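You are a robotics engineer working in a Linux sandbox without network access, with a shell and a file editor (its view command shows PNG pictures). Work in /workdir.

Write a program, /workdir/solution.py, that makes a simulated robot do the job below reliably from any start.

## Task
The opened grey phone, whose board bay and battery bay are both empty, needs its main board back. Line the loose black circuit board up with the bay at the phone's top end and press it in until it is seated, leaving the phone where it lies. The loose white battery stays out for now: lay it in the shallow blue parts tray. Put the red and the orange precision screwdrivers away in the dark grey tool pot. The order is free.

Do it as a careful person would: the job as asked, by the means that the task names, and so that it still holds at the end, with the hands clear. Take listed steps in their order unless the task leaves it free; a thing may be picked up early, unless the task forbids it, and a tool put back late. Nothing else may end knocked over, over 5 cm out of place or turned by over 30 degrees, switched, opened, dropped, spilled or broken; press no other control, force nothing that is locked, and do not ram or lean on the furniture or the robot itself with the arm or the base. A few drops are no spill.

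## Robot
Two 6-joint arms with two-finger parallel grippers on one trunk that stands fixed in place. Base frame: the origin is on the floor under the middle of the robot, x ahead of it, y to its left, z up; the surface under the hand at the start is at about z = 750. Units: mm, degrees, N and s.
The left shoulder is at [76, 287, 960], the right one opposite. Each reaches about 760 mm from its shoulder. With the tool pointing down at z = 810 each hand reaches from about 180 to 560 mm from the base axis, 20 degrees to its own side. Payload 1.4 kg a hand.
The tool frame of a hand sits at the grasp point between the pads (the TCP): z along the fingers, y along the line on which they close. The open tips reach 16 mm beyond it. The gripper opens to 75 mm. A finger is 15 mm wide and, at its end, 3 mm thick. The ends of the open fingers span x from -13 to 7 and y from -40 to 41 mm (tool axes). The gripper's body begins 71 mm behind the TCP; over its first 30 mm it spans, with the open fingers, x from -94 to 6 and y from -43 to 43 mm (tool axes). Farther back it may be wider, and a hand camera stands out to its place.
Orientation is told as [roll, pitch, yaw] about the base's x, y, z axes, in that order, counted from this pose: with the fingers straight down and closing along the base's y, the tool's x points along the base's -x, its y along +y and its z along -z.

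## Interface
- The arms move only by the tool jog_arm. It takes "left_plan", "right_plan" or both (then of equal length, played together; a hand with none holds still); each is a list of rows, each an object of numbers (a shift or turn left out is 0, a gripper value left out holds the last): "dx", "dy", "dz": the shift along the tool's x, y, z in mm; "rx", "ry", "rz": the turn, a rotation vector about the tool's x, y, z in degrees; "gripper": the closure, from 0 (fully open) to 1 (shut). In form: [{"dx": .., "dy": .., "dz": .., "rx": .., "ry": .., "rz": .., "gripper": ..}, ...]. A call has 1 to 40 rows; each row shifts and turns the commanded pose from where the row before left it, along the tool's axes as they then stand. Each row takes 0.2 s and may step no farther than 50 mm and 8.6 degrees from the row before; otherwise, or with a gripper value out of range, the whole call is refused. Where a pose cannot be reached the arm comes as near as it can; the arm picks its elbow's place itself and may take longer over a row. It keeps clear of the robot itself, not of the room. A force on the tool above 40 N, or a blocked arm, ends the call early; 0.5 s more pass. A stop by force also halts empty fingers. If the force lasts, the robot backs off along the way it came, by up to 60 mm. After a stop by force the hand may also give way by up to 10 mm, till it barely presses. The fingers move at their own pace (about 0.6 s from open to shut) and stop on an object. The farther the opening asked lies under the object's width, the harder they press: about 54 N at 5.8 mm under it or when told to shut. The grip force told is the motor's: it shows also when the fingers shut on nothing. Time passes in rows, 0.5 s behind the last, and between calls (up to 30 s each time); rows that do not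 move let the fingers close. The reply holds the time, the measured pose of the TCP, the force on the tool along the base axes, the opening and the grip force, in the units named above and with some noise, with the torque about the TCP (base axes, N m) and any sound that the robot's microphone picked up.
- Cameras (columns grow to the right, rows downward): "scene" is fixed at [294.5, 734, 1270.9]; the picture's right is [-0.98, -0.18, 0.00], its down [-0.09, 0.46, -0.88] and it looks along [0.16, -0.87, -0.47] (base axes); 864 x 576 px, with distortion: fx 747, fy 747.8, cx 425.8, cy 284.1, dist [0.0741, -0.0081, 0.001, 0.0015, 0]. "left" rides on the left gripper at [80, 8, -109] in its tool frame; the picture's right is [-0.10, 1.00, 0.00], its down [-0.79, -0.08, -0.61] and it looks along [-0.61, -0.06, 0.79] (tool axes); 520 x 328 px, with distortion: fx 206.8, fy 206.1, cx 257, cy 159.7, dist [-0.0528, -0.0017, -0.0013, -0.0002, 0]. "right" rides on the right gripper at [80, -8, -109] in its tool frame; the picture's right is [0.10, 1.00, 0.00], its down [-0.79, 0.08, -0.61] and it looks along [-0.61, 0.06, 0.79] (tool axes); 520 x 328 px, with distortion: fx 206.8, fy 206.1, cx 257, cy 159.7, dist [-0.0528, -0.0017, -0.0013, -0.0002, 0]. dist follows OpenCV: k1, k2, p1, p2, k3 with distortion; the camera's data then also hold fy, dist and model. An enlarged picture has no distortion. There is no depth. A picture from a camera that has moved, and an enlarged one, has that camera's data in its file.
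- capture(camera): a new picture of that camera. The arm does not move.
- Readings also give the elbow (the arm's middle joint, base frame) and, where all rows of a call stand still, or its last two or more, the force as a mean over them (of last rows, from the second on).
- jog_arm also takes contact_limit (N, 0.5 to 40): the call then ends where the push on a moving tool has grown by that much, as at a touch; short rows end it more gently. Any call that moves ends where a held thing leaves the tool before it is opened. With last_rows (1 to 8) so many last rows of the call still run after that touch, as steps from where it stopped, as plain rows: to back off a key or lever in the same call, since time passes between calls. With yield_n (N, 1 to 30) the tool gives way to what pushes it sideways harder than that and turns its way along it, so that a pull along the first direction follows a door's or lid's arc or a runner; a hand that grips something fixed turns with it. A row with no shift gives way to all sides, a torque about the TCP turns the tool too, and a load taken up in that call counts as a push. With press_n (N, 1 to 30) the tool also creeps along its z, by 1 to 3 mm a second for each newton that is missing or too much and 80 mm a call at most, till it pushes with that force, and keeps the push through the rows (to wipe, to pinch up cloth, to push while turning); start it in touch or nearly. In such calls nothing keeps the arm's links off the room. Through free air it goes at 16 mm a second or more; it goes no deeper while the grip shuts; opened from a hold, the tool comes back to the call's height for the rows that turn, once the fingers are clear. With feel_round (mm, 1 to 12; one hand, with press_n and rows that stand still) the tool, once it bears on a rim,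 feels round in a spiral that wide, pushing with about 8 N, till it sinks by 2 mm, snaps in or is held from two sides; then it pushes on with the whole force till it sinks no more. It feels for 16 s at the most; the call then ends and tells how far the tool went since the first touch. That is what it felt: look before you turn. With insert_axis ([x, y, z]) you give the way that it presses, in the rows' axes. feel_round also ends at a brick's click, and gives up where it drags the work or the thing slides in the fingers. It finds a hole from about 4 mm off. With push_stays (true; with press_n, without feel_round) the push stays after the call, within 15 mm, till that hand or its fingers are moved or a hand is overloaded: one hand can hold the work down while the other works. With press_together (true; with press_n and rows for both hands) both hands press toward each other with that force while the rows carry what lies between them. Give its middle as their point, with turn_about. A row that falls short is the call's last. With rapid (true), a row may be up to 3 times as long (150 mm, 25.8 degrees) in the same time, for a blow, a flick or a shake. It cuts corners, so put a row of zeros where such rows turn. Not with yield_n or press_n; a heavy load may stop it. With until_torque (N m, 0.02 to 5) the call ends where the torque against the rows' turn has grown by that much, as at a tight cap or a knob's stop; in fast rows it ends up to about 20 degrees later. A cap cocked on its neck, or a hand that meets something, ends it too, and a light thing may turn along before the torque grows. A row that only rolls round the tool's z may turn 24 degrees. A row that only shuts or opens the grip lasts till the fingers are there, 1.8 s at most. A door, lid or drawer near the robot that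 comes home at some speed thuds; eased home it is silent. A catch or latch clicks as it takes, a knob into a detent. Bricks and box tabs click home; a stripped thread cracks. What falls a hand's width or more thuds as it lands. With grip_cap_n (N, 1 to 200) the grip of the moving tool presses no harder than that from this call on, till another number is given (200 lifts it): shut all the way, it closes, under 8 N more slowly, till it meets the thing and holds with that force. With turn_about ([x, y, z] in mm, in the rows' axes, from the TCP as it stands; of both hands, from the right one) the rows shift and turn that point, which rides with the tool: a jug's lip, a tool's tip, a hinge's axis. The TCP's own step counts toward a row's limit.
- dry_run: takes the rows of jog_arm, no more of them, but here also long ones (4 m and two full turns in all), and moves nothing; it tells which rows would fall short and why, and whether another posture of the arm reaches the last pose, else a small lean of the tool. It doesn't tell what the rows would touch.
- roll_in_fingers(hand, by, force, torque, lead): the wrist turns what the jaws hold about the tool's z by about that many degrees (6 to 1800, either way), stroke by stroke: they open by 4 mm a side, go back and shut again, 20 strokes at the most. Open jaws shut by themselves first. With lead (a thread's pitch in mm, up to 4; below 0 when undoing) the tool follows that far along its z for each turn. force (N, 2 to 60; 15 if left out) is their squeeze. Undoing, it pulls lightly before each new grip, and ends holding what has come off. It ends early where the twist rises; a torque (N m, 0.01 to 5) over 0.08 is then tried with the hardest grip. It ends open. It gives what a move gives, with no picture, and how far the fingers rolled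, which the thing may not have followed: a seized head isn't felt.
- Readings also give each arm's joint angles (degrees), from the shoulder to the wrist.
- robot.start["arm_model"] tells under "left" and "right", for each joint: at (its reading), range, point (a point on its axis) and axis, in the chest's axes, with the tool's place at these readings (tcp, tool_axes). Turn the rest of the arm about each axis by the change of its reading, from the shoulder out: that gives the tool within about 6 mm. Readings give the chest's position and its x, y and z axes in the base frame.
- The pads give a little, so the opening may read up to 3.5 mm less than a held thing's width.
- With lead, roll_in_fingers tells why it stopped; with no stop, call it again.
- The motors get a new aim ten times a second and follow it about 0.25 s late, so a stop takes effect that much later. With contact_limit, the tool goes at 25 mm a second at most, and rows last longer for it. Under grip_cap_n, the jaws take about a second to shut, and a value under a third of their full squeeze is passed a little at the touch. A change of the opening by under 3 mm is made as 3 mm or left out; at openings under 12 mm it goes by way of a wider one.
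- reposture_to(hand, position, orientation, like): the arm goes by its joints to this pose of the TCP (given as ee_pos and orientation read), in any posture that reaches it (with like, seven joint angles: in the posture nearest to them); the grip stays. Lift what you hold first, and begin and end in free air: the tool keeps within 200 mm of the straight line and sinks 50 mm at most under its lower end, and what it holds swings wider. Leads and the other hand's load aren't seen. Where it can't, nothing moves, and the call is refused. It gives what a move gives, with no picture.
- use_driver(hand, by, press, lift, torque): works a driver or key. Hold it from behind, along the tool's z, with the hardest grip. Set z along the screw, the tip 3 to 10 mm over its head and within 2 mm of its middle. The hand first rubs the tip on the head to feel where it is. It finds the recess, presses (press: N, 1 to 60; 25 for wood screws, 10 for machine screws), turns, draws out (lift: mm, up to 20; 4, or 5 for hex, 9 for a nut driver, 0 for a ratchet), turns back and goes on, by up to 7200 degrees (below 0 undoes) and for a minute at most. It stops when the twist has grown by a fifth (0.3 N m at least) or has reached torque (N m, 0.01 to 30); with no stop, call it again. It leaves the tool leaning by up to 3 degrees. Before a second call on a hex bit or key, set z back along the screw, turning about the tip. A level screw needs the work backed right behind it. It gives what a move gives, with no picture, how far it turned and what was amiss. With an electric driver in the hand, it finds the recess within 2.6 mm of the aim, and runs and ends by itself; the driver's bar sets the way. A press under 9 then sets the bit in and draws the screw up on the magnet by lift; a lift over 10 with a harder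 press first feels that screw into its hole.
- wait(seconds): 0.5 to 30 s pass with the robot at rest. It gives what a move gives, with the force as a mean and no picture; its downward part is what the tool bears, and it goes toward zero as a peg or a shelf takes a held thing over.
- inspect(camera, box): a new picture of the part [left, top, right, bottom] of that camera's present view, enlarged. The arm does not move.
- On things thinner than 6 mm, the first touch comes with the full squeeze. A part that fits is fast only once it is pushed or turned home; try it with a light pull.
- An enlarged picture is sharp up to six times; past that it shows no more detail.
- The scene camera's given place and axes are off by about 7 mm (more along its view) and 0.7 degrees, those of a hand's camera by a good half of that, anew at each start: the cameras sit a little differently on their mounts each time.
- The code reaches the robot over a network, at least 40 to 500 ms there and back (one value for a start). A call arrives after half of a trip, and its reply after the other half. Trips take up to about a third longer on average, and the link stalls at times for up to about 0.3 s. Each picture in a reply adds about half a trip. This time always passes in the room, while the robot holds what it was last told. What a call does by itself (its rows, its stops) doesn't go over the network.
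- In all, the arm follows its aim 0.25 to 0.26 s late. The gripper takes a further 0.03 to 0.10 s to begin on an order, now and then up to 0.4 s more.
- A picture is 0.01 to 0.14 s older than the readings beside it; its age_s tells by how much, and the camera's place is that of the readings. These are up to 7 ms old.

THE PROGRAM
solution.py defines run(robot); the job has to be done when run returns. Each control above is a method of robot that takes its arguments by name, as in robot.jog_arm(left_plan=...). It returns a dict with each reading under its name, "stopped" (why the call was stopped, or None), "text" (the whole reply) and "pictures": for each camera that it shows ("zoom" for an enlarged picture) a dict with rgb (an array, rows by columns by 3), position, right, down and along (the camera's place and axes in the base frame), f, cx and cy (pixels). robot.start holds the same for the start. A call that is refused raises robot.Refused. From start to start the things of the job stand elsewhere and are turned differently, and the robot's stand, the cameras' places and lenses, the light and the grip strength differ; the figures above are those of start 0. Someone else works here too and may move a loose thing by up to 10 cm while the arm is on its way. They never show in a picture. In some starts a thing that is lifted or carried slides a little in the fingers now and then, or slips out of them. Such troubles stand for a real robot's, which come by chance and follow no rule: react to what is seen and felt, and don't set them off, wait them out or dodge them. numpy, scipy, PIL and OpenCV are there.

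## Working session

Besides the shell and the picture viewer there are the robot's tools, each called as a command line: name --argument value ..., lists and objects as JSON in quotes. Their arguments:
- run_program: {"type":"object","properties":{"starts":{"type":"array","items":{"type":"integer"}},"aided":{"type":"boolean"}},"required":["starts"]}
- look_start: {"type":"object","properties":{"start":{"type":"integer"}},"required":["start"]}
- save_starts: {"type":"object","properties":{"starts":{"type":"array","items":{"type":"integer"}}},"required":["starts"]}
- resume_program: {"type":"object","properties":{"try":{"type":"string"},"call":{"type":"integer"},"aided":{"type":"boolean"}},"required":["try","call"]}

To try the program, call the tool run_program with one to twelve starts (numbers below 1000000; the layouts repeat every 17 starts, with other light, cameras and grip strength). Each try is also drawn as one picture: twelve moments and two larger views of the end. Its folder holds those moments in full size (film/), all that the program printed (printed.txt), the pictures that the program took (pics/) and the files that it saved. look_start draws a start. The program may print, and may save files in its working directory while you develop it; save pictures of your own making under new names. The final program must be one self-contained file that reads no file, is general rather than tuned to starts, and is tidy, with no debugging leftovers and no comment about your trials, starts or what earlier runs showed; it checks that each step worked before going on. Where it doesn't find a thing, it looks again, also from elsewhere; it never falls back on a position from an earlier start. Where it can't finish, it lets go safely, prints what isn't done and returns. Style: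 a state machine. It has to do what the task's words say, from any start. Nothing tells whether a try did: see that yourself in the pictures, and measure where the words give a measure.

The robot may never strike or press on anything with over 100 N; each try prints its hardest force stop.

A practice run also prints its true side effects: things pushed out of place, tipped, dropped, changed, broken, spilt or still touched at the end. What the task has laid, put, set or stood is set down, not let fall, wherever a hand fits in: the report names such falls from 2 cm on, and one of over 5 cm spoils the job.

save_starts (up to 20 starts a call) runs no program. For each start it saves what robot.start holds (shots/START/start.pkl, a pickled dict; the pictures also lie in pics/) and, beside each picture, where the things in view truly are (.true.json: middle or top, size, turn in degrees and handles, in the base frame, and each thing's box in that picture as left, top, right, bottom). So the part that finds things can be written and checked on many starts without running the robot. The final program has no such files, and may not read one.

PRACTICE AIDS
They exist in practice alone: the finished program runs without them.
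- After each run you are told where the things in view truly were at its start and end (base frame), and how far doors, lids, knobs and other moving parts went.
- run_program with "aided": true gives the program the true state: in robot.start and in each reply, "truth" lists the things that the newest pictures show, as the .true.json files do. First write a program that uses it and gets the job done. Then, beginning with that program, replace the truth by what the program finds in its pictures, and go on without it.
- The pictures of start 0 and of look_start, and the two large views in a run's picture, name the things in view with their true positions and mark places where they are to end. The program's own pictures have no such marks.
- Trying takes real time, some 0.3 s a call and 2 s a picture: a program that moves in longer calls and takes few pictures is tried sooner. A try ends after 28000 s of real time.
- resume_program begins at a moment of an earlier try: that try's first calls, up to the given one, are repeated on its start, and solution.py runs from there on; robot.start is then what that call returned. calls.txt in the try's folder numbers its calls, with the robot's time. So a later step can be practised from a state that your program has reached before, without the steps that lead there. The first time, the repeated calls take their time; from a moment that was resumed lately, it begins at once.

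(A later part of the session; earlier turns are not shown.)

```bash
cd /workdir; cat dev/src/50_plan.py
```

```text
# ---------------------------------------------------------------- planning

HOMES = {BOARD: PHONE, RED: POT, ORANGE: POT, BATTERY: TRAY}
HOVER = 42.0
WAIST = 23.0
HARDEST_PUSH = 37


@dataclass
class Grasp:
    """A pinch from above, at `along` on the part's x axis, with the fingertips at its foot."""
    cost: float
    along: float
    yaw: float
    lean: float
    roll: float
    width: float
    opening: float

    def tool(self, pose, height=0.0):
        """The tool's pose for the part at this pose."""
        toe = TIP + (0.45 * min(self.lean, 12), 0, 0)
        return (pose @ rigid((self.along, 0, height + 4.5), (0, 0, self.yaw)) @ rigid(turn=(self.roll, 0, 0))
                @ rigid((0, 0, -4.5)) @ pointing(lean=self.lean) @ rigid(-toe))


def grasps(part):
    """The ways to take a part, best first. A screwdriver goes into the pot tip first, held at its
    waist; the other grasps serve to lay it elsewhere."""
    if part in DRIVERS:
        found = [Grasp(cost + lean / 10 + (roll / 10) ** 2, along, yaw, lean, roll, 7.0, 26 - abs(roll) / 4)
                 for cost, along, yaw in ((0, WAIST, 180), (0.2, 44, 0), (0.4, WAIST, 0), (0.4, 44, 180))
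                 for lean in (0, 7, 14, 22, 30) for roll in (0, -8, 8, -15, 15, -20, 20, -25, 25)]
    else:
        sides = {BOARD: ((0, 0, 64.5), (0.5, 180, 64.5), (2, 90, 44), (2, 270, 44)),
                 BATTERY: ((0, 90, 61.5), (0, 270, 61.5))}[part]
        found = [Grasp(cost + lean / 10, 0, yaw, lean, 0, width, min(width + 14, WIDEST))
                 for cost, yaw, width in sides for lean in (0, 7, 14, 20, 26)]
    return sorted(found, key=lambda grasp: grasp.cost)


def without(things, *parts):
    return {part: pose for part, pose in things.items() if part not in parts}


def over(base, part, pose, things):
    """Whether the middle of a part at this pose is over another thing."""
    return base in things and base.distance(things[base], [part.centre(pose)])[0] == 0


def fits(tool, opening, things):
    """Whether the hand has room at this pose."""
    tips, body = (apply(tool, points) for points in hand_points(opening))
    tall = {part: pose for part, pose in things.items() if part.top > 50}
    return (room(tips, things) > 1.5 and room(tips, tall) > 12 and room(body, things) > 12
            and body[:, 2].min() > TABLE + 12 and off_trunk(tool))


def workable(arm, grasp, pose, things):
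    """Whether the arm can take or lay a part at this pose."""
    tool = grasp.tool(pose)
    return fits(tool, grasp.opening, things) and arm.reaches(raised(tool, HOVER), tool)


def view_of(arm, point, things, load, leans, distances=(210, 280, 360), yaw=None):
    """A tool pose from which the camera sees this point clear of the fingers and their load."""
    straight = heading(point - arm.shoulder)
    asides = (0.33, -0.33) if len(load) else (0,)
    for distance, turn, lean, aside in itertools.product(distances, (0, 25, -25), leans, asides):
        turned = pointing((straight if yaw is None else yaw) + turn, lean)
        tool = rigid(point - distance * apply(turned, (-0.3, aside, 0.93))) @ turned @ rigid(-arm.mount[:3, 3])
        points = apply(tool, np.vstack([*hand_points(arm.width), load]))
        if fits(tool, arm.width, things) and room(points, things) > 20 and arm.reaches(tool):
            return tool
    raise Setback("there is no place to look from")


def into_pot(arm, held, things, aside=0.0):
    """Three tool poses that take a screwdriver, `held` in the tool's frame, from over the pot down
    to its floor, or None. The driver slants so that the hand stays over the rim."""
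    low, high = sorted(apply(held, [(0, 0, 4.5), (102, 0, 4.5)]), key=lambda end: -end[0])
    held_lean = heading((low[0] - high[0], high[2] - low[2]))
    pot, others = things[POT], without(things, POT, POTTED)
    hand = np.vstack(hand_points(18))
    options = []
    for turn, slope in itertools.product((0, 12, -12, 24, -24, 36, -36, 50, -50), (60, 66, 72)):
        yaw = heading(pot[:3, 3] - arm.shoulder) + turn
        back = 0.42 * (POT.top - POT_FLOOR - 6) / np.tan(np.radians(slope))

        def tool(back, height):
            return (lying(*pot[:2, 3], yaw) @ rigid((-back, aside, height)) @ pointing(lean=held_lean + slope)
                    @ rigid(-low))

        drop = next((drop for drop in range(4, 30)
                     if room(apply(tool(back, POT_FLOOR + drop), hand), {POT: pot}) > 3), None)
        if drop is not None:
            poses = [tool(13, POT.top + 32), tool(13, POT.top - 25), tool(back, POT_FLOOR + drop)]
            spare = min(room(apply(pose, hand), {p: at for p, at in others.items() if p.top > 50}) for pose in poses)
            if fits(poses[-1], 18, others):
                cost = abs(turn) / 25 + (slope - 60) / 10 + max(drop - 12, 0) / 4 + max(45 - spare, 0) / 8
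                options.append((cost, poses))
    return next((poses for _, poses in sorted(options, key=lambda option: option[0]) if arm.reaches(*poses)), None)


def into_tray(arm, grasp, things):
    """The battery's pose in the tray that suits this grasp, or None."""
    poses = [things[TRAY] @ rigid((0, 0, TRAY_FLOOR), (0, 0, yaw)) for yaw in (90, 270)]
    poses.sort(key=lambda pose: grasp.tool(pose)[:3, 0] @ arm.outward(pose))
    return next((pose for pose in poses if workable(arm, grasp, pose, without(things, BATTERY, TRAY))), None)


def onto_board(arm, grasp, board):
    """A tool pose for the shut fingertips on the board, like the grasp, that bears a hard push."""
    for turn, lean in itertools.product((0, 35, -35), (min(grasp.lean, 14), 0, -8, grasp.lean)):
        tool = replace(grasp, yaw=grasp.yaw + turn, lean=lean).tool(board, 7.5)
        if arm.reaches(raised(tool, 20), tool):
            if off_trunk(arm.pose_at(arm.leading(arm.joints_for(tool, arm.seed), (0, 0, -HARDEST_PUSH)))):
                return tool
    raise Setback("the board can't be pressed")


def deliverable(arm, part, grasp, things):
    """Whether the arm can take the part to its home in this grasp, with some reach to spare."""
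    home = HOMES[part]
    things = {**without(things, part), home: rigid(10 * arm.outward(things[home])) @ things[home]}
    if part is BOARD:
        return workable(arm, grasp, raised(things[PHONE], PHONE.top), without(things, PHONE))
    if part is BATTERY:
        return into_tray(arm, grasp, things) is not None
    return grasp.along == WAIST and grasp.yaw == 180 and grasp.lean < 15 and (
        into_pot(arm, inv(replace(grasp, roll=0).tool(np.eye(4))), things) is not None)


@dataclass
class Plan:
    """Which arm takes a part and how; with `stop`, it lays it there to be taken anew."""
    arm: Arm
    grasp: Grasp
    stop: np.ndarray = None


def surroundings(part, things):
    """The things round a part, but for the phone where the part lies on it."""
    return without(things, part, PHONE if over(PHONE, part, things[part], things) else None)


def homeward_plans(arms, part, things):
    """The plans by which the part could be taken home, wherever it lay; best first."""
    arms = sorted(arms, key=lambda arm: sum(norm(things[p][:3, 3] - arm.shoulder) for p in (part, HOMES[part])))
    plans, known = [], {}
    for grasp, arm in itertools.product(grasps(part), arms):
        key = (arm, grasp.along, grasp.yaw, grasp.lean)
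        if key not in known:
            known[key] = deliverable(arm, part, grasp, things)
        if known[key]:
            plans.append(Plan(arm, grasp))
    return plans


def workable_plans(plans, pose, things, dearest=np.inf):
    return (plan for plan in plans if plan.grasp.cost <= dearest and workable(plan.arm, plan.grasp, pose, things))


def free_places(part, things, table, near):
    """Poses for the part on bare table near a point. The points `table` are known to lie on it."""
    hull = cv2.convexHull(np.array(table, np.float32))
    grid = itertools.product(*(np.arange(low, high, 25) for low, high in zip(hull.min(0)[0], hull.max(0)[0])))
    spots = [spot for spot in grid if cv2.pointPolygonTest(hull, tuple(map(float, spot)), True) > 25]
    options = [(norm(spot - near[:2]) + abs(turn), spot, turn)
               for spot in spots for turn in (0, 30, -30, 60, -60, 90, -90, 120, -120, 150, -150)]
    for _, spot, turn in sorted(options):
        pose = lying(*spot, yaw_of(things[part]) + turn) @ rigid((*-part.middle, 0))
        if room(apply(pose, part.border()), without(things, part)) > 25:
            yield pose


def staged_plan(arms, part, things, table, homeward):
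    """A plan that lays the part where one of the `homeward` plans suits it well."""
    others = without(things, part)
    takes = (Plan(arm, grasp) for grasp, arm in itertools.product(grasps(part), arms))
    takes = list(itertools.islice(workable_plans(takes, things[part], surroundings(part, things)), 24))
    if not (takes and homeward):
        return None
    near = homeward[0].arm.shoulder + 410 * homeward[0].arm.outward(things[part])
    for stop in itertools.islice(free_places(part, things, table, near), 400):
        easy = workable_plans(homeward, stop, others, homeward[0].grasp.cost + 0.1)
        if any(has_leeway(plan, stop, others) for plan in easy):
            for take in takes:
                if workable(take.arm, replace(take.grasp, roll=0), stop, others):
                    return replace(take, stop=stop)
    return None


def has_leeway(plan, pose, things):
    """Whether the plan still works for the part a little turned either way."""
    return all(workable(plan.arm, plan.grasp, pose @ rigid(turn=(0, 0, turn)), things) for turn in (-10, 10))


def make_plan(arms, part, things, table):
    homeward = homeward_plans(arms, part, things)
    direct = next(workable_plans(homeward, things[part], surroundings(part, things)), None)
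    if direct and direct.grasp.cost < 3.8:
        return direct
    return staged_plan(arms, part, things, table, homeward) or direct


def freeing_shifts(arm, part, things):
    """Level shifts that bring a part into the arm's easy reach and away from other things, best first."""
    options = []
    for length, turn in itertools.product((30, 60), range(0, 360, 20)):
        shift = apply(rigid(turn=(0, 0, turn)), length * arm.outward(things[part]))
        pose = rigid(shift) @ things[part]
        spare = room(apply(pose, part.border()) * (1, 1, 0), without(things, part))
        if spare > 4:
            options.append((abs(norm((part.centre(pose) - arm.shoulder)[:2]) - 400) + 3 * max(25 - spare, 0), shift))
    return [shift for _, shift in sorted(options, key=lambda option: option[0])]


def drag_plan(arm, part, pose, others, shifts):
    """The first of these shifts by which the shut fingertips can take a part along, and the tool's
    pose at the start: on top of a flat part, or on the table behind a screwdriver."""
    for shift in shifts[:12]:
        across = pose[:3, 1] @ shift / norm(shift)
        if part not in DRIVERS:
            points = [part.centre(pose)]
        else:
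            points = [apply(pose, (x, -17 * np.sign(across), 0)) for x in (45, 20, 70, 5, 90) if abs(across) > 0.5]
            shift = shift * (1 + 10 / norm(shift))
        for point, turn, lean in itertools.product(points, (0, 40, -40), range(0, 43, 7)):
            tool = Grasp(0, 0, heading(arm.outward(pose)) + turn, lean, 0, 0, 0).tool(rigid(point))
            if fits(tool, 0, others) and fits(rigid(shift) @ tool, 0, others) and arm.reaches(raised(tool, 25), tool):
                return shift, tool
    raise Setback(f"the {part.name} can't be reached")
```

```bash
cd /workdir; sed -n 1,300p dev/src/60_job.py
```

```text
# ---------------------------------------------------------------- the job

VIEWS = [(side, rigid(place) @ pointing(yaw, lean)) for side, place, yaw, lean in (
    ("left", (280, 150, 1000), 0, 0), ("right", (280, -150, 1000), 0, 0),
    ("left", (380, 200, 1030), 0, 33), ("right", (390, -150, 1030), 0, 25),
    ("left", (420, 30, 980), -15, 12), ("right", (420, -20, 1000), 30, 28),
    ("left", (330, 330, 1020), 10, 18), ("right", (340, -330, 980), -10, 10))]
PARKED = {"left": rigid((260, 320, 1000)) @ pointing(), "right": rigid((260, -320, 1000)) @ pointing()}
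BAY_FRAME = np.array([(x, y, 3) for x in (-70, 30) for y in (-42, 42)])
NOTHING = np.zeros((0, 3))
SQUEEZE = {BOARD: 22.0, BATTERY: 25.0, RED: 45.0, ORANGE: 45.0}
TASKS = {BOARD: "the main board is not seated in the phone", RED: "the red screwdriver is not in the pot",
         ORANGE: "the orange screwdriver is not in the pot", BATTERY: "the battery is not in the tray"}
FARTHEST = 900.0
TRIES = 7


class Job:
    """The state machine. Each state is a method that returns the next; a Setback leads to `recover`."""

    def __init__(self, robot):
        self.robot = robot
        self.arms = {side: Arm(robot, side) for side in SIDES}
        self.where, self.table = {}, []
        self.done, self.tries, self.rounds = set(), Counter(), Counter()
        self.arm = self.arms["left"]
        self.part = self.plan = self.held = self.origin = None
        self.bottle_seen_from = np.inf

    def run(self):
        state = self.survey
        while state:
            try:
                state = state()
            except (Setback, self.robot.Refused) as trouble:
                print(f"{state.__name__}: {trouble}")
                state = self.choose if state == self.recover else self.recover
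        print("; ".join(task for part, task in TASKS.items() if part not in self.done) or "all is done")

    def again(self, step, limit):
        """Counts a step's rounds within the present try."""
        self.rounds[step] += 1
        if self.rounds[step] > limit:
            raise Setback(f"too many rounds of {step}")

    # ------------------------------------------------------------ moving

    def things(self):
        """What the hands must keep clear of."""
        return self.where if self.held is None else without(self.where, self.part)

    def load(self):
        if self.held is None:
            return NOTHING
        return apply(self.held, np.vstack([self.part.border(), self.part.block()]))

    def park(self, arm):
        if norm(arm.pose[:3, 3] - PARKED[arm.side][:3, 3]) > 30:
            arm.travel(PARKED[arm.side], self.where, NOTHING)

    def go(self, arm, pose):
        """Takes one arm to a pose, with the other out of its way."""
        for other in self.arms.values():
            if other is not arm:
                self.park(other)
        self.arm = arm
        arm.travel(pose, self.things(), self.load())
        self.check_hold()

    def rise(self, height):
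        """Lifts the hand straight up, drawing it in where its reach ends."""
        arm = self.arm
        for inward in (0, 0.2, 0.5):
            goal = rigid(height * ((0, 0, 1) - inward * arm.outward(arm.pose))) @ arm.pose
            if arm.joints_for(goal, arm.joints, 1.0) is not None:
                break
        arm.move(goal)
        arm.restate()

    def touch_down(self, pose):
        """Lowers the tool to a pose at which something bears it, and leans on that lightly."""
        self.arm.move(raised(pose, -1.5), pace=4)
        self.arm.follow([self.arm.joints], (0, 0, -3))

    def holding(self):
        return self.held is not None and abs(self.arm.width - self.plan.grasp.width) < 4

    def check_hold(self):
        if self.held is not None and not self.holding():
            raise Setback(f"the {self.part.name} is not in the fingers")

    def release(self, spare):
        self.held, self.arm.astray = None, True
        self.arm.grip(max(self.arm.width + spare, 15))

    def lay(self, pose):
        """Sets the held part down at a pose and lifts the hand off it."""
        tool = replace(self.plan.grasp, roll=0).tool(pose) if self.part in DRIVERS else pose @ inv(self.held)
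        self.arm.settle(raised(tool, 22), level=1.5, height=4)
        self.check_hold()
        self.touch_down(tool)
        self.arm.relax()
        self.release(7)
        self.where[self.part] = pose
        self.rise(HOVER)

    # ------------------------------------------------------------ looking

    def picture(self, points=None):
        return self.arm.picture(points).covered_by(apply(self.arm.pose, self.load()))

    def note(self, part, pose):
        self.where[part] = pose
        if part is POT and POTTED in self.where:
            self.where[POTTED] = pose
        self.table.extend(apply(pose, part.corners())[:, :2])

    def footing(self, part, pose):
        """How high the phone or the tray holds the part off the table."""
        return max([height for base, height in ((PHONE, PHONE.top), (TRAY, TRAY_FLOOR))
                    if part in HOMES and over(base, part, pose, self.where)], default=0.0)

    def sight(self, part, guess, radius=25.0):
        """Looks closely for a part near `guess` and notes its pose; tells whether it is there."""
        centre = part.centre(guess)
        doubt = 0.07 * norm(centre - (self.arm.pose @ self.arm.mount)[:3, 3])
        extent = np.diag([part.radius + radius / 2] * 2 + [doubt + 25 * (part is POT)])
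        picture = self.picture(centre + np.vstack([extent, -extent]))
        for score, pose in match(part, self.past_pot(part, picture), centre[:2], radius, 0.6 * part.grain, part.YAWS):
            pose = self.refine(part, picture, pose, guess) if score > 0.15 else None
            if pose is not None:
                self.note(part, pose)
                return True
        return False

    def refine(self, part, picture, flat, guess):
        """The exact pose of a part that seems to lie flat on the table here, or None."""
        footing = self.footing(part, flat)
        if part in DRIVERS:
            pose = trace(part, picture, raised(flat, footing))
            return pose if pose is None else right_way_round(part, picture, pose, guess)
        pose = None if footing else self.arm.measure(part, picture, flat)
        if pose is None and part in HOMES and room(apply(flat, part.border()), without(self.where, part)) < 12:
            return find_propped(part, picture, flat, footing)
        return pose

    def past_pot(self, part, picture):
        """The picture without the pot, for a screwdriver that is sought on the table."""
        if part not in DRIVERS or POTTED not in self.where:
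            return picture
        return picture.covered_by(apply(self.where[POTTED], np.vstack([POT.corners(), POT.corners(0, POTTED.top)])))

    def scan(self, part, picture, middle, radius):
        """Seeks a part in a whole view and sights the likeliest places; tells whether it is found."""
        found = match(part, self.past_pot(part, picture), middle, radius, max(part.grain, 2.0), part.YAWS, 3)
        return any(self.sight(part, guess, 15) for score, guess in found
                   if score > 0.12 and PEDESTAL_FRONT < part.centre(guess)[0] < FARTHEST)

    def confirm(self, part, radius=25.0):
        """Sights a part where it was seen last, or else round about; if it is gone, it is forgotten."""
        last = self.where[part]
        if not (self.sight(part, last, radius) or self.scan(part, self.picture(), part.centre(last)[:2], 130)):
            del self.where[part]
            raise Setback(f"the {part.name} is not where it was")

    def spot_bottle(self, picture):
        """Notes the bottle where this picture shows it from nearer than any before."""
        pose = find_bottle(picture)
        if pose is not None and gap(pose, picture.pose) < max(self.bottle_seen_from, 400):
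            self.where[BOTTLE], self.bottle_seen_from = pose, gap(pose, picture.pose)

    def search(self, wanted, views):
        """Looks from one place after another till these things are found."""
        for side, view in views:
            missing = [part for part in wanted if part not in self.where]
            if not missing:
                return
            arm = self.arms[side]
            self.go(arm, view)
            if arm.width < WIDEST - 2:
                arm.grip(WIDEST)
            if not arm.knows_fingers:
                arm.find_fingers()
            picture = arm.picture()
            middle = picture.on_level(picture.centre * (1, 0.6), 0)[0, :2]
            for part in missing:
                self.scan(part, arm.develop(picture), middle, 300)
            self.spot_bottle(picture)

    def nearer_arm(self, part):
        return min(self.arms.values(), key=lambda arm: norm(part.centre(self.where[part]) - arm.shoulder))

    def look_at(self, point, **options):
        self.go(self.arm, view_of(self.arm, point, self.things(), self.load(), **options))

    def look_in_hand(self):
        """Measures how the part lies in the fingers."""
        arm, part = self.arm, self.part
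        self.check_hold()
        guess = arm.pose @ self.held
        picture = arm.picture(apply(guess, part.corners(12)))
        if part in DRIVERS:
            pose = trace(part, picture, guess)
        else:
            pose = pinpoint(part, picture, guess, 14, (-3, 0, 3), (3, 3, 3, 5, 5, 3))
        if pose is not None:
            self.held = inv(arm.pose) @ pose
        return pose is not None

    def look_at_bay(self, guess):
        """Measures the phone and the board over it; returns the board's pose in the phone's frame."""
        arm = self.arm
        picture = arm.picture(apply(self.where[PHONE], np.vstack([BAY_FRAME, apply(guess, BOARD.corners(8))])))
        cover = apply(self.where[PHONE] @ guess, BOARD.block())
        phone = arm.measure(PHONE, picture.covered_by(cover), self.where[PHONE], (2, 2, 0.7), 0.8)
        if phone is not None:
            self.where[PHONE] = phone
        board = pinpoint(BOARD, arm.develop(picture), self.where[PHONE] @ guess, 14, (-6, -3, 0, 3, 6), [3] * 6)
        if board is None:
            raise Setback("the board is not seen over its bay")
        return inv(self.where[PHONE]) @ board

    # ------------------------------------------------------------ states: finding and taking

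    def survey(self):
        self.spot_bottle(Picture(self.robot.start["pictures"]["scene"]))
        self.search((PHONE, BOARD, BATTERY, TRAY, RED, ORANGE, POT), VIEWS[:4])
        if BOTTLE in self.where and self.bottle_seen_from > 380:
            self.arm = self.nearer_arm(BOTTLE)
            self.look_at(BOTTLE.centre(self.where[BOTTLE]), distances=(400, 470), leans=(35, 45))
            self.spot_bottle(self.picture())
        return self.choose

    def choose(self):
        """Starts a try at the open task that has had the fewest."""
        self.held = None
        self.rounds.clear()
        open_tasks = [part for part in HOMES
                      if part not in self.done and self.tries[part] < TRIES and not self.pinned(part)]
        if not open_tasks:
            return self.finish
        self.part = min(open_tasks, key=lambda part: self.tries[part] // 3)
        self.tries[self.part] += 1
        return self.locate

    def pinned(self, part):
        """Whether a screwdriver lies on the part."""
        return part in self.where and part not in DRIVERS and any(
            part.distance(self.where[part], apply(self.where[driver], driver.border())).min() == 0
            for driver in DRIVERS if driver in self.where)

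    def locate(self):
        part, home = self.part, HOMES[self.part]
        self.search((home, part), VIEWS)
        if home is POT and POT in self.where and part not in self.where:
            self.arm = self.nearer_arm(POT)
            return self.check_pot
        for thing in (home, part):
            if thing not in self.where:
                self.tries[part] += 2
                raise Setback(f"the {thing.name} is not to be seen")
        return self.approach

    def approach(self):
        """Goes over the part and makes sure that the grasp still suits it."""
        self.again("approaching", 8)
        part, pose = self.part, self.where[self.part]
        if part is BATTERY and over(TRAY, part, pose, self.where):
            self.arm = self.nearer_arm(TRAY)
            self.look_at(TRAY.centre(self.where[TRAY]), leans=(0, 14, 26, 38))
            return self.check_tray
        leans = pose[2, 2] < np.cos(np.radians(3)) and not self.footing(part, pose)
        self.plan = None if leans else make_plan(self.arms.values(), part, self.where, self.table)
        if self.plan is None:
            return self.fetch
        arm, grasp = self.plan.arm, self.plan.grasp
        self.go(arm, grasp.tool(pose, HOVER))
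        arm.grip(WIDEST if part in DRIVERS else grasp.opening)
        self.confirm(part, 35)
        return self.take if self.suits(25) else self.approach

    def suits(self, leeway):
        """Whether the hand is nearly over its grasp, and has room there."""
        arm, grasp = self.plan.arm, self.plan.grasp
        tool = grasp.tool(self.where[self.part])
        close = gap(tool, arm.pose) < leeway and norm(turn_of(inv(tool) @ arm.pose)) < 15
        return close and fits(tool, grasp.opening, surroundings(self.part, self.where))

    def take(self):
        arm, grasp, part = self.arm, self.plan.grasp, self.part
        if part in DRIVERS:
            arm.grip(grasp.opening)
        arm.move(grasp.tool(self.where[part], 20))
        self.confirm(part, 15)
        if not self.suits(12):
            self.rise(25)
            return self.approach
        self.origin = self.where[part]
        arm.settle(grasp.tool(self.origin, 14 if part in DRIVERS else 9), tries=4)
        if self.footing(part, self.origin):
```

```bash
cd /workdir; sed -n 301,560p dev/src/60_job.py; cat dev/wrap.py dev/mk.sh dev/s.py dev/ed.py
```

```text
            arm.move(grasp.tool(lying(*self.origin[:2, 3], yaw_of(self.origin)), PHONE.top + 0.5), pace=3)
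        else:
            self.touch_down(grasp.tool(self.origin))
        height = grasp.tool(self.origin)[2, 3]
        if part in DRIVERS and abs(arm.pose[2, 3] - height) > 3.5 and not self.rounds["feeling"]:
            self.again("feeling", 1)
            arm.learn_height(height)
            self.rise(20)
            return self.take
        if grasp.roll:
            arm.grip(13)
            arm.follow([arm.joints], (0, 0, -4))
        arm.grip(0, SQUEEZE[part])
        self.held = inv(grasp.tool(np.eye(4)))
        arm.snapped = False
        self.check_hold()
        self.rise(HOVER - 10)
        self.look_in_hand()
        if self.plan.stop is not None:
            return self.lay_nearer
        return {PHONE: self.line_up, TRAY: self.lay_in_tray, POT: self.stand_in_pot}[HOMES[part]]

    def lay_nearer(self):
        self.go(self.arm, replace(self.plan.grasp, roll=0).tool(self.plan.stop, HOVER))
        self.lay(self.plan.stop)
        self.confirm(self.part)
        return self.approach

    def fetch(self):
        """Drags a part that no grasp suits to where it lies flat, free and nearer."""
        self.arm = self.nearer_arm(self.part)
        self.drag_part(freeing_shifts(self.arm, self.part, self.where), without(self.where, self.part))
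        self.confirm(self.part, 65)
        return self.approach

    def drag_part(self, shifts, others):
        arm, part, before = self.arm, self.part, self.where[self.part]
        shift, tool = drag_plan(arm, part, before, others, shifts)
        self.go(arm, raised(tool, 25))
        self.confirm(part, 35)
        moved = part.centre(self.where[part]) - part.centre(before)
        if norm(moved) > 25:
            return
        tool = rigid(moved) @ tool
        arm.grip(0)
        arm.settle(raised(tool, 12), level=2)
        self.touch_down(tool)
        arm.drag(shift, 2 if part in DRIVERS else 7)
        arm.relax()
        self.rise(HOVER)
        arm.grip(WIDEST)
        self.where[part] = rigid(shift) @ self.where[part]

    # ------------------------------------------------------------ states: the board

    def line_up(self):
        """Brings the board just over its bay and lets it in."""
        arm = self.arm

        def tool(height):
            return raised(self.where[PHONE], height) @ inv(self.held)

        beyond = rigid(-32 * tool(0)[:3, 0] * (1, 1, 0)) @ tool(32)
        self.go(arm, beyond if arm.reaches(beyond) and fits(beyond, arm.width, self.things()) else tool(45))
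        self.confirm(PHONE, 35)
        arm.move(tool(24))
        for height in (24, 9.5, 9, 9, 9, 9):
            if height < 24:
                arm.move(tool(height), pace=5)
                arm.settle(tool(height), level=0.5, height=1.2, turn=0.6, tries=10)
            self.check_hold()
            board = self.look_at_bay(inv(self.where[PHONE]) @ arm.pose @ self.held)
            self.held = inv(arm.pose) @ self.where[PHONE] @ board
            if norm(board[:2, 3]) < 0.8 and board[2, 3] < 11 and norm(turn_of(board)) < 1.5:
                break
        self.release(11)
        self.where[BOARD] = raised(self.where[PHONE], BAY_FLOOR)
        self.rise(22)
        return self.check_bay

    def check_bay(self):
        """Has a board that lies in its bay pressed till it is seated; one on the rim is nudged first."""
        board = self.look_at_bay(inv(self.where[PHONE]) @ self.where[BOARD])
        self.where[BOARD] = self.where[PHONE] @ board
        miss, height, presses = norm(board[:2, 3]), board[2, 3], self.rounds["pressing"]
        if miss > 10 or abs(yaw_of(board)) > 6:
            return self.approach
        if miss < 4 and (self.arm.snapped or presses and height < BAY_FLOOR):
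            self.done.add(BOARD)
            return self.choose
        nudges_due = presses if miss < 1.6 and height < 6.8 else 2 * presses + 2
        return self.nudge if self.rounds["nudging"] < nudges_due else self.press

    def fingertips_on_board(self):
        arm = self.arm
        tool = onto_board(arm, self.plan.grasp, lying(*self.where[BOARD][:2, 3], yaw_of(self.where[PHONE])))
        arm.grip(0)
        arm.move(raised(tool, 10))
        arm.settle(raised(tool, 10), level=1.5, tries=3)
        self.touch_down(tool)

    def leave_board(self):
        self.arm.relax()
        self.rise(26)
        self.arm.grip(WIDEST)

    def nudge(self):
        self.again("nudging", 6)
        miss = (self.where[PHONE] - self.where[BOARD])[:2, 3]
        self.fingertips_on_board()
        self.arm.drag(miss * (1 + 1 / max(norm(miss), 0.1)), 5)
        self.leave_board()
        return self.check_bay

    def press(self):
        """Pushes straight down, ever harder, till the board snaps home."""
        self.again("pressing", 3)
        arm = self.arm
        self.fingertips_on_board()
        touch = arm.joints
        for push in range(7, HARDEST_PUSH + 1, 3):
            if not (arm.snapped or arm.astray):
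                arm.follow([touch] * 2, (0, 0, -push))
        self.leave_board()
        return self.check_bay

    # ------------------------------------------------------------ states: the battery

    def lay_in_tray(self):
        def goal():
            pose = into_tray(self.arm, self.plan.grasp, self.where)
            if pose is None:
                raise Setback("the tray is out of reach")
            return pose

        self.go(self.arm, raised(goal(), HOVER) @ inv(self.held))
        self.confirm(TRAY)
        self.look_in_hand()
        self.lay(goal())
        return self.check_tray

    def check_tray(self):
        self.arm.grip(WIDEST)
        self.sight(TRAY, self.where[TRAY], 15)
        self.confirm(BATTERY, 35)
        if not over(TRAY, BATTERY, self.where[BATTERY], self.where):
            return self.approach
        corners = apply(inv(self.where[TRAY]) @ self.where[BATTERY], BATTERY.corners())
        if (np.abs(corners[:, :2]) > TRAY.half).any() or corners[:, 2].max() > 10:
            return self.slide_in
        self.done.add(BATTERY)
        return self.choose

    def slide_in(self):
        """Drags a battery that leans on the tray's wall toward the tray's middle."""
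        self.again("sliding the battery in", 3)
        miss = (self.where[TRAY] - self.where[BATTERY])[:3, 3] * (1, 1, 0)
        self.drag_part([miss], without(self.where, BATTERY, TRAY))
        return self.check_tray

    # ------------------------------------------------------------ states: the screwdrivers

    def stand_in_pot(self):
        arm = self.arm

        def poses():
            way = into_pot(arm, self.held, self.things(), 4 if POTTED in self.where else -4)
            if way is None:
                raise Setback("the pot is out of reach")
            return way

        self.look_at(POT.centre(self.where[POT]), yaw=heading(poses()[0][:3, 2]), leans=(25, 35, 45))
        self.confirm(POT, 50)
        self.look_in_hand()
        above, inside, down = poses()
        self.go(arm, above)
        arm.settle(above, level=2, height=4, turn=2, tries=3)
        self.check_hold()
        arm.move(inside, pace=8)
        arm.move(down, pace=6)
        arm.settle(down, level=3, height=3, turn=3, tries=2)
        self.check_hold()
        if self.handle_shows():
            raise Setback(f"the {self.part.name} has missed the pot")
        self.release(9)
        del self.where[self.part]
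        self.where[POTTED] = self.where[POT]
        arm.move(rigid((0, 0, 14)) @ arm.pose @ rigid((0, 0, -35)))
        arm.move(rigid((0, 0, 50)) @ arm.pose @ rigid((0, 0, -30)), pace=20)
        return self.check_pot

    def handle_shows(self):
        """Whether the lower end of the held screwdriver's handle is in view, not behind the pot's wall."""
        pose = self.arm.pose @ self.held
        x, _, handle, _ = strip(self.part, self.arm.picture(apply(pose, self.part.corners(12))), pose)
        return (handle[x > 50].sum(1) > 6).sum() > 14

    def check_pot(self):
        """The pot must stand with the screwdriver's colour in its mouth; else that is sought round it."""
        part = self.part
        self.arm.grip(WIDEST)
        for leans in ((15, 25, 35, 45), (35, 45)):
            self.look_at(POT.centre(self.where[POT]), leans=leans)
            self.confirm(POT)
            if shows_in_pot(part, self.arm, self.where[POT]):
                self.done.add(part)
                return self.choose
            if self.scan(part, self.picture(), self.where[POT][:2, 3], 130):
                return self.approach
        self.tries[part] += 1
        raise Setback(f"the {part.name} is not seen in the pot")

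    # ------------------------------------------------------------ states: trouble and the end

    def recover(self):
        """Lays back what is still held, frees the hand and has the part sought anew."""
        arm, part = self.arm, self.part
        arm.astray = True
        try:
            if self.held is not None:
                arm.grip(0, SQUEEZE[part])
                lost = arm.pose @ self.held
                self.where[part] = lying(*part.centre(lost)[:2], yaw_of(lost)) @ rigid((*-part.middle, 0))
            if self.held is not None and arm.width > 0.4:
                self.plan.grasp = replace(self.plan.grasp, roll=0, width=arm.width)
                self.rise(100 if part in DRIVERS else 25)
                self.go(arm, self.plan.grasp.tool(self.origin, HOVER))
                self.lay(self.origin)
        finally:
            if self.held is not None:
                self.release(8)
            if arm.pose[2, 3] < TABLE + 150:
                self.rise(50)
            arm.grip(WIDEST)
        if part in self.where:
            self.confirm(part, 40)
        return self.choose

    def finish(self):
        for arm in self.arms.values():
            try:
                self.park(arm)
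            except (Setback, self.robot.Refused) as trouble:
                print(f"the {arm.side} arm stays where it is: {trouble}")


def shows_in_pot(driver, arm, pot):
    """Whether the screwdriver's colour is seen in or just over the pot's mouth."""
    mouth = apply(pot, np.vstack([POT.corners(-7, POT.top), POT.corners(0, POT.top + 25)]))
    picture = arm.picture(mouth)
    inside = picture.covered_by(mouth).hidden > picture.hidden
    colours = tones(cv2.GaussianBlur(picture.rgb, (0, 0), 1.5))[inside]
    hue = tones(driver.paint[tuple(driver.cell(np.array((45.0, 0.0))).astype(int))])[1:]
    along, across = colours[:, 1:] @ hue / norm(hue), colours[:, 1:] @ (hue[::-1] * (1, -1)) / norm(hue)
    return np.mean((along > 0.6 * norm(hue)) & (np.abs(across) < 0.3 * along)) > 0.003


def run(robot):
    Job(robot).run()


# ---------------------------------------------------------------- DEV ONLY
import pickle, time, traceback, os, functools
LOG=[]
np.set_printoptions(precision=1,suppress=True,linewidth=170)
_f=open('dev.txt','w')
def say(*a): print('%3d'%len(LOG),*a,file=_f); _f.flush()
def P(T): return 'None' if T is None else '[%.1f %.1f %.1f | %.1f %.1f %.1f]'%(*T[:3,3],*turn_of(T))
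def PT(T): return '[%.1f %.1f %.1f | %.1f %.1f %.1f]'%(*T[:3,3],*Rotation.from_matrix((T@pointing())[:3,:3]).as_euler('xyz',degrees=True))
class Logged:
    def __init__(s,r): s._r=r; s.start=r.start; s.Refused=r.Refused; LOG.append(('start',{},r.start))
    def __getattr__(s,n):
        def f(**k):
            r=getattr(s._r,n)(**k); LOG.append((n,dict(k),r))
            extra=[l for l in r['text'].split('\n') if n=='jog_arm' and not l.startswith(('left','right','chest','clock','stops so'))]
            extra+=[l[:150] for l in r['text'].split('\n') if 'out of reach' in l and n=='jog_arm']
            if extra: say('   !!',extra, r.get(JOB[0].arm.side+'_wrist_force'))
            return r
        return f
JOB=[None]
TN={BOARD:'black main',PHONE:'grey phone',BATTERY:'white phone',TRAY:'tray',RED:'red prec',ORANGE:'orange prec',POT:'pot',BOTTLE:'bottle'}
def truth(name):
    for _,_,r in LOG[::-1]:
        for t in r.get('truth',[]):
            if name in t['name'] and 'centre' in t and 'goal' not in t['name'] and 'key' not in t['name']: return t
def err(part,pose):
    t=truth(TN[part])
    if t is None or pose is None: return ''
    return 'err %s true %s y%d t%d'%(part.centre(pose)[:2]-t['centre'][:2],[int(v) for v in t['centre']],t['yaw'],t['tilt'])
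LAST={}
def _hook(owner,name,after=None,before=None):
    g=owner if isinstance(owner,dict) else None
    f=g[name] if g else getattr(owner,name)
    @functools.wraps(f)
    def w(*a,**k):
        if before: before(*a,**k)
        r=f(*a,**k)
        if after: after(r,*a,**k)
        return r
    if g: g[name]=w
    else: setattr(owner,name,w)
def _pic(r,arm,*a,**k): LOG[-1][1].update(pose=r.pose,hidden=np.packbits(r.hidden),tool=arm.pose)
_hook(Arm,'picture',_pic)
def _dev(r,arm,pic): [e[1].update(pose=r.pose) for e in LOG[-1:] if e[2].get('pictures') and len(r.rgb)==len(list(e[2]['pictures'].values())[0]['rgb'])]
_hook(Arm,'develop',_dev)
def _m(r,part,pic,c,rad,*a,**k):
    LAST['m']=r[0][0] if r else -1
    if rad>100: say('   wide',part.name,' '.join('%.2f(%d,%d)'%(s,*part.centre(p)[:2]) for s,p in r))
_hook(globals(),'match',_m)
_hook(globals(),'fit_contour',lambda r,*a,**k:LAST.update(f='sup %.2f sh %.2f'%(r.support,r.shown)))
def _s(r,job,part,guess,*a,**k):
    LOG[-1][1].update(thing=part.name,found=job.where.get(part) if r else None,guess=guess)
    say('  sight',job.arm.side[0],part.name,'OK' if r else 'NO','m %.2f'%LAST.get('m',0),LAST.get('f'),(P(job.where[part])+err(part,job.where[part])) if r else part.centre(guess))
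_hook(Job,'sight',_s,lambda *a,**k:LAST.clear())
_hook(globals(),'find_bottle',lambda r,*a:say('  bottle',P(r),err(BOTTLE,r)))
_hook(Arm,'find_fingers',lambda r,a:say('  fingers',LAST['f'],a.errors[6:9]))
def _h(r,job):
    LOG[-1][1].update(thing=job.part.name,found=job.arm.pose@job.held)
    say('  hand',r,'m %.2f'%LAST.get('m',0),LAST.get('f'),'w',job.arm.width,P(job.plan.grasp.tool(np.eye(4))@job.held),err(job.part,job.arm.pose@job.held))
_hook(Job,'look_in_hand',_h)
def _b(r,job,g):
    LOG[-1][1].update(thing=BOARD.name,found=job.where[PHONE]@r,phone=job.where[PHONE]); t=truth('black main'); p=truth('opened grey')
    say('  bay',P(r),LAST.get('f'),'ph',LAST.get('ph'),t and (np.subtract(t['centre'],p['centre'])-(50,0,0),t['yaw']-p['yaw'],t['tilt'],t['foot_top_z']))
_hook(Job,'look_at_bay',_b)
_hook(Arm,'measure',lambda r,*a,**k:LAST.update(ph=LAST['f']))
_hook(globals(),'make_plan',lambda p,*a:say('  plan',p and (p.arm.side,p.grasp,P(p.stop))))
_hook(globals(),'shows_in_pot',lambda r,*a:say('  shows',r))
_hook(Job,'handle_shows',lambda r,job:say('  handle_shows',r))
_hook(globals(),'drag_plan',lambda r,*a:say('  drag',r[0],PT(r[1])))
_hook(Job,'touch_down',lambda r,job,pose:say('  touch',(job.arm.pose-pose)[:3,3],LOG[-1][2][job.arm.side+'_wrist_force']))
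_hook(Job,'release',None,lambda job,s:say('  release',PT(job.arm.pose),job.arm.width))
for _n in 'survey locate approach take lay_nearer fetch line_up check_bay nudge press lay_in_tray check_tray slide_in stand_in_pot check_pot recover finish'.split():
    _hook(Job,_n,None,lambda job,_n=_n:(JOB.__setitem__(0,job),say(_n.upper(),job.part and job.part.name)))
_print=print
def print(*a,**k):
    if 'file' not in k: say('PRINT',*a)
    _print(*a,**k)
_run=run
def run(robot):
    try: _run(Logged(robot))
    except Exception: say(traceback.format_exc()); _print('CRASH',traceback.format_exc()[-400:])
    finally: pickle.dump(LOG,open('log.pkl','wb'))
#!/bin/bash
cd /workdir; python3 - "$@" <<'P'
import glob,sys
s='\n\n\n'.join(open(f).read().strip('\n') for f in sorted(glob.glob('dev/src/*.py')))+'\n'
for f in sys.argv[1:]: s+=open('dev/'+f+'.py').read()
compile(s,'solution.py','exec'); open('solution.py','w').write(s)
P
import sys,glob,re
AB={'main board':'B','red screwdriver':'R','orange screwdriver':'O','battery':'T'}
for d in sorted(glob.glob(f'/workdir/runs/{sys.argv[1]}*')):
    out=[];last=None
    for l in open(d+'/dev.txt'):
        m=re.match(r' *(\d+) ([A-Z_]{4,}) ?(.*)',l)
        if m and m[2]=='PRINT': out.append('\n   %s PRINT %s\n   '%(m[1],m[3][:110]))
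        elif m:
            if m[2] in('SURVEY','LOCATE') and AB.get(m[3])==last: continue
            if AB.get(m[3])!=last: last=AB.get(m[3]); out.append('| %s@%s:'%(last,m[1]))
            if m[2]!='LOCATE': out.append({'APPROACH':'a','TAKE':'t','LINE_UP':'lu','CHECK_BAY':'cb','PRESS':'p','STAND_IN_POT':'pot','CHECK_POT':'cp','LAY_NEARER':'ln','LAY_IN_TRAY':'tray','CHECK_TRAY':'ct'}.get(m[2],m[2]))
        elif '!!' in l and 'snap' not in l and 'stopped' not in l: out.append('<%s>'%l.strip()[:70])
        elif 'snap' in l: out.append('snap%.0f'%float(l.split(',')[-1].strip(' ]\n')))
        elif re.search('hand False',l): out.append('(h-)')
        elif re.search('shows False|handle_shows True',l): out.append('(%s)'%l.strip())
        elif re.search(' sight .* NO',l) and last: out.append('n')
        elif 'Traceback' in l or 'Error' in l: out.append(l)
    print(d.split('/')[-1],' '.join(out))
def edit(p,*pairs):
    p='/workdir/dev/'+p; s=open(p).read()
    for a,b in pairs:
        assert s.count(a)==1,(s.count(a),a)
        s=s.replace(a,b)
    open(p,'w').write(s)
```

```bash
cd /workdir; python3 dev/s.py 018; grep -n "" runs/018_start22/dev.txt | sed -n 1,75p | cut -c1-200
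```

```text
018_start20 | B@29: a a t lu cb p snap26 cb | R@77: a t (h-) ln a t pot (120   handle_shows False) cp | O@128: a t pot (148   handle_shows False) cp | T@156: a t tray ct FINISH 
   184 PRINT all is done
   
018_start22 | B@14: a t lu cb 
   46 PRINT check_bay: the board is not seen over its bay
    RECOVER a t 
   60 PRINT take: stopped in row 3 (left hand): the held thing left the tool; the commanded pose is now the measured one
    RECOVER 
   68 PRINT recover: the main board is not in the fingers
    a t 
   76 PRINT take: the main board is not in the fingers
    RECOVER | R@92: a <94    !! ['right hand out of reach, approached as far as the arm can: > 
   94 PRINT the right arm keeps its command: it found no way there; nothing moved
    a t ln a t pot (142   handle_shows False) cp | O@150: a t pot n n n n 
   173 PRINT stand_in_pot: the tool pot is not where it was
    RECOVER n n n n n n a t pot (225   handle_shows False) cp | T@233: a a t tray ct n | B@260: a t 
   269 PRINT take: the main board is not in the fingers
    RECOVER a t 
   283 PRINT take: the main board is not in the fingers
    RECOVER a t 
   300 PRINT take: the main board is not in the fingers
    RECOVER a t 
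   314 PRINT take: the main board is not in the fingers
    RECOVER FINISH 
   321 PRINT the main board is not seated in the phone
   
018_start23 | B@25: a t lu cb p snap28 cb | R@87: a t ln a t pot (134   handle_shows False) cp | O@142: a t t (h-) ln a t pot (200   handle_shows False) cp | T@208: a a t 
   225 PRINT take: stopped in row 6 (right hand): the held thing left the tool; the commanded pose is now the measured one
    RECOVER a t tray ct FINISH 
   256 PRINT all is done
   
018_start24 | B@29: a t lu cb p snap26 cb | R@76: a t (h-) ln a t pot (117   handle_shows False) cp | O@125: a a t pot (h-) (147   handle_shows False) cp | T@155: a t tray ct FINISH 
   181 PRINT all is done
   
1:  1 SURVEY None
2:  1   bottle [539.4 413.6 750.0 | 0.0 0.0 0.0] err [  1.4 -15.4] true [538, 429, 1061] y-50 t0
3:  4   fingers sup 0.81 sh 1.00 [ 5.2  1.5 -1.6]
4:  5    wide phone 0.48(225,10) 0.29(411,-109) 0.28(291,-148)
5:  6   sight l phone OK m 0.47 sup 0.74 sh 1.00 [268.6 18.4 750.0 | 0.0 0.0 -3.9]err [-13.7   1.8] true [232, 20, 753] y-90 t0
6:  6    wide main board 0.78(413,146) 0.47(391,-49) 0.42(467,-57)
7:  7   sight l main board OK m 0.83 sup 0.87 sh 1.00 [412.4 146.0 750.0 | 0.0 0.0 -3.6]err [ -6.6 -14. ] true [419, 160, 752] y-90 t0
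8:  7    wide battery 0.71(402,-114) 0.53(182,20) 0.46(269,13)
9:  8   sight l battery OK m 0.56 sup 0.77 sh 1.00 [407.5 -111.8 750.0 | 0.0 0.0 -3.7]err [-22.5 -12.8] true [430, -99, 752] y0 t0
10:  8    wide tray 0.67(287,-247) 0.25(471,248) 0.23(435,-19)
11:  9   sight l tray OK m 0.86 sup 0.66 sh 1.00 [293.1 -253.5 750.0 | 0.0 0.0 34.4]err [-30.9  -7.5] true [324, -246, 758] y-142 t0
12:  9    wide red screwdriver 0.80(269,250) 0.47(319,246) 0.15(401,256)
13: 10   sight l red screwdriver OK m 0.91 None [247.9 250.4 750.0 | 0.0 0.0 -0.3]err [-0.1 -5.9] true [299, 256, 754] y-90 t88
14: 10    wide orange screwdriver 0.29(393,-29) 0.25(587,128) 0.18(471,336)
15: 11   sight l orange screwdriver OK m 0.85 None [398.7 -85.5 750.0 | 0.0 0.0 93.3]err [-18.2 -13.6] true [414, -21, 755] y-8 t85
16: 11    wide tool pot 0.45(475,224) 0.26(281,-159) 0.24(425,94)
17: 12   sight l tool pot OK m 0.55 sup 0.94 sh 0.62 [479.0 226.1 750.0 | 0.0 0.0 3.0]err [ -1.  -16.9] true [480, 243, 790] y-172 t0
18: 12   bottle None 
19: 14   bottle [544.5 430.2 750.0 | 0.0 0.0 0.0] err [6.5 1.2] true [538, 429, 1061] y-50 t0
20: 14 LOCATE main board
21: 14 APPROACH main board
22: 14   plan ('left', Grasp(cost=2.0, along=0, yaw=270, lean=0, roll=0, width=44, opening=58), 'None')
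23: 17   sight l main board OK m 0.79 sup 0.80 sh 1.00 [419.9 157.2 750.0 | 0.0 0.0 -3.8]err [ 0.9 -2.8] true [419, 160, 752] y-90 t0
24: 17 TAKE main board
25: 19   sight l main board OK m 0.75 sup 0.76 sh 1.00 [418.8 158.9 750.0 | 0.0 0.0 -3.5]err [-0.2 -1.1] true [419, 160, 752] y-90 t0
26: 24   touch [ 0.4 -0.5 -1.1] [2.6, -1.6, 5.0]
27: 27   hand True m 0.60 sup 0.80 sh 0.89 w 43.3 [0.8 -0.7 -0.2 | -0.8 -0.4 0.2] err [-0.9 -1.8] true [419, 161, 781] y-90 t1
28: 27 LINE_UP main board
29: 29   sight l phone OK m 0.54 sup 0.96 sh 0.79 [281.9 13.6 750.0 | 0.0 0.0 -4.0]err [-0.4 -2.9] true [232, 20, 753] y-90 t0
30: 31   bay [0.1 -2.0 25.7 | 0.1 0.4 -0.5] sup 0.78 sh 0.89 ph sup 0.94 sh 0.43 (array([ 0., -1., 25.]), -1.0, 2, [774.0, 781.0])
31: 38   bay [1.3 0.3 10.2 | 0.3 -0.3 0.1] sup 0.74 sh 0.89 ph sup 0.98 sh 0.34 (array([1., 1., 9.]), 0.0, 1, [759.0, 765.0])
32: 42   bay [-0.3 0.5 9.7 | 0.3 0.2 -0.0] sup 0.76 sh 0.88 ph sup 0.99 sh 0.31 (array([-1.,  1.,  8.]), 0.0, 1, [758.0, 764.0])
33: 42   release [279.3 15.7 775.2 | -1.1 0.8 -93.6] 43.3
34: 45 CHECK_BAY main board
35: 46 PRINT check_bay: the board is not seen over its bay
36: 46 RECOVER main board
37: 50   sight l main board OK m 0.67 sup 0.67 sh 1.00 [280.4 18.1 756.3 | -0.1 -1.2 -4.0]err [-0.6 -3.9] true [281, 22, 756] y-91 t0
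38: 50 LOCATE main board
39: 50 APPROACH main board
40: 50   plan ('left', Grasp(cost=0.0, along=0, yaw=0, lean=0, roll=0, width=64.5, opening=75.0), 'None')
41: 53   sight l main board OK m 0.70 sup 0.75 sh 1.00 [277.2 21.0 755.4 | -0.1 -1.7 -4.0]err [-3.8 -1. ] true [281, 22, 756] y-91 t0
42: 53 TAKE main board
43: 55   sight l main board OK m 0.67 sup 0.72 sh 1.00 [276.3 20.6 755.0 | 0.4 0.2 -4.0]err [-4.7 -1.5] true [281, 22, 756] y-91 t0
44: 60    !! ['stopped in row 3 (left hand): the held thing left the tool; the commanded pose is now the measured one'] [-3.1, 3.8, 0.1]
45: 60 PRINT take: stopped in row 3 (left hand): the held thing left the tool; the commanded pose is now the measured one
46: 60 RECOVER main board
47: 64   release [278.7 20.1 812.4 | 0.4 0.2 -3.9] 0.0
48: 68 PRINT recover: the main board is not in the fingers
49: 68 LOCATE main board
50: 68 APPROACH main board
51: 68   plan ('left', Grasp(cost=0.0, along=0, yaw=0, lean=0, roll=0, width=64.5, opening=75.0), 'None')
52: 71   sight l main board OK m 0.68 sup 0.75 sh 1.00 [275.4 22.1 755.3 | 0.1 -0.3 -4.2]err [-5.6 -1.9] true [281, 24, 756] y-90 t0
53: 71 TAKE main board
54: 73   sight l main board OK m 0.66 sup 0.73 sh 1.00 [276.1 22.9 755.3 | 0.5 0.2 -3.8]err [-4.9 -1.1] true [281, 24, 756] y-90 t0
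55: 76 PRINT take: the main board is not in the fingers
56: 76 RECOVER main board
57: 85   touch [ 1.7 -0.3 -1. ] [0.4, -0.8, 4.6]
58: 86   release [278.2 22.2 770.9 | 0.7 -0.0 -3.8] 71.6
59: 92   sight l main board OK m 0.74 sup 0.81 sh 1.00 [279.4 23.6 756.6 | 0.5 -1.4 -3.3]err [-4.6 -0.4] true [284, 24, 756] y-90 t0
60: 92 LOCATE red screwdriver
61: 92 APPROACH red screwdriver
62: 92   plan ('right', Grasp(cost=2.25, along=23.0, yaw=180, lean=0, roll=-15, width=7.0, opening=22.25), 'None')
63: 94    !! ['right hand out of reach, approached as far as the arm can: row 22 (row 22: the arm would meet the other arm; short by 31.0 mm and 6.0 degrees)'] [-3.7, -9.0, 0.1]
64: 94 PRINT the right arm keeps its command: it found no way there; nothing moved
65: 97   sight r red screwdriver OK m 0.88 None [236.9 266.7 750.0 | 0.0 0.0 4.0]err [-11.2  14.3] true [299, 256, 754] y-90 t88
66: 97 APPROACH red screwdriver
67: 97   plan ('left', Grasp(cost=1.54, along=44, yaw=0, lean=7, roll=-8, width=7.0, opening=24.0), '[367.6 152.8 750.0 | 0.0 0.0 64.0]')
68:102   sight l red screwdriver OK m 0.88 None [238.2 257.0 750.0 | 0.0 0.0 0.4]err [-9.8  1.3] true [299, 256, 754] y-90 t88
69:102 TAKE red screwdriver
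70:105   sight l red screwdriver OK m 0.86 None [238.7 256.4 750.0 | 0.0 0.0 0.5]err [-9.3  0.9] true [299, 256, 754] y-90 t88
71:108   touch [-0.3  0.4  0.8] [-0.9, 0.2, 7.2]
72:113   hand True m 0.86 None w 5.5 [3.5 -0.1 0.0 | -0.0 0.0 0.3] err [-5.5  0.8] true [299, 259, 786] y-88 t89
73:113 LAY_NEARER red screwdriver
74:118   touch [4.7 1.3 1.4] [-0.6, -0.3, 5.5]
75:119   release [393.3 196.0 768.6 | -0.6 -8.0 64.5] 5.5
```

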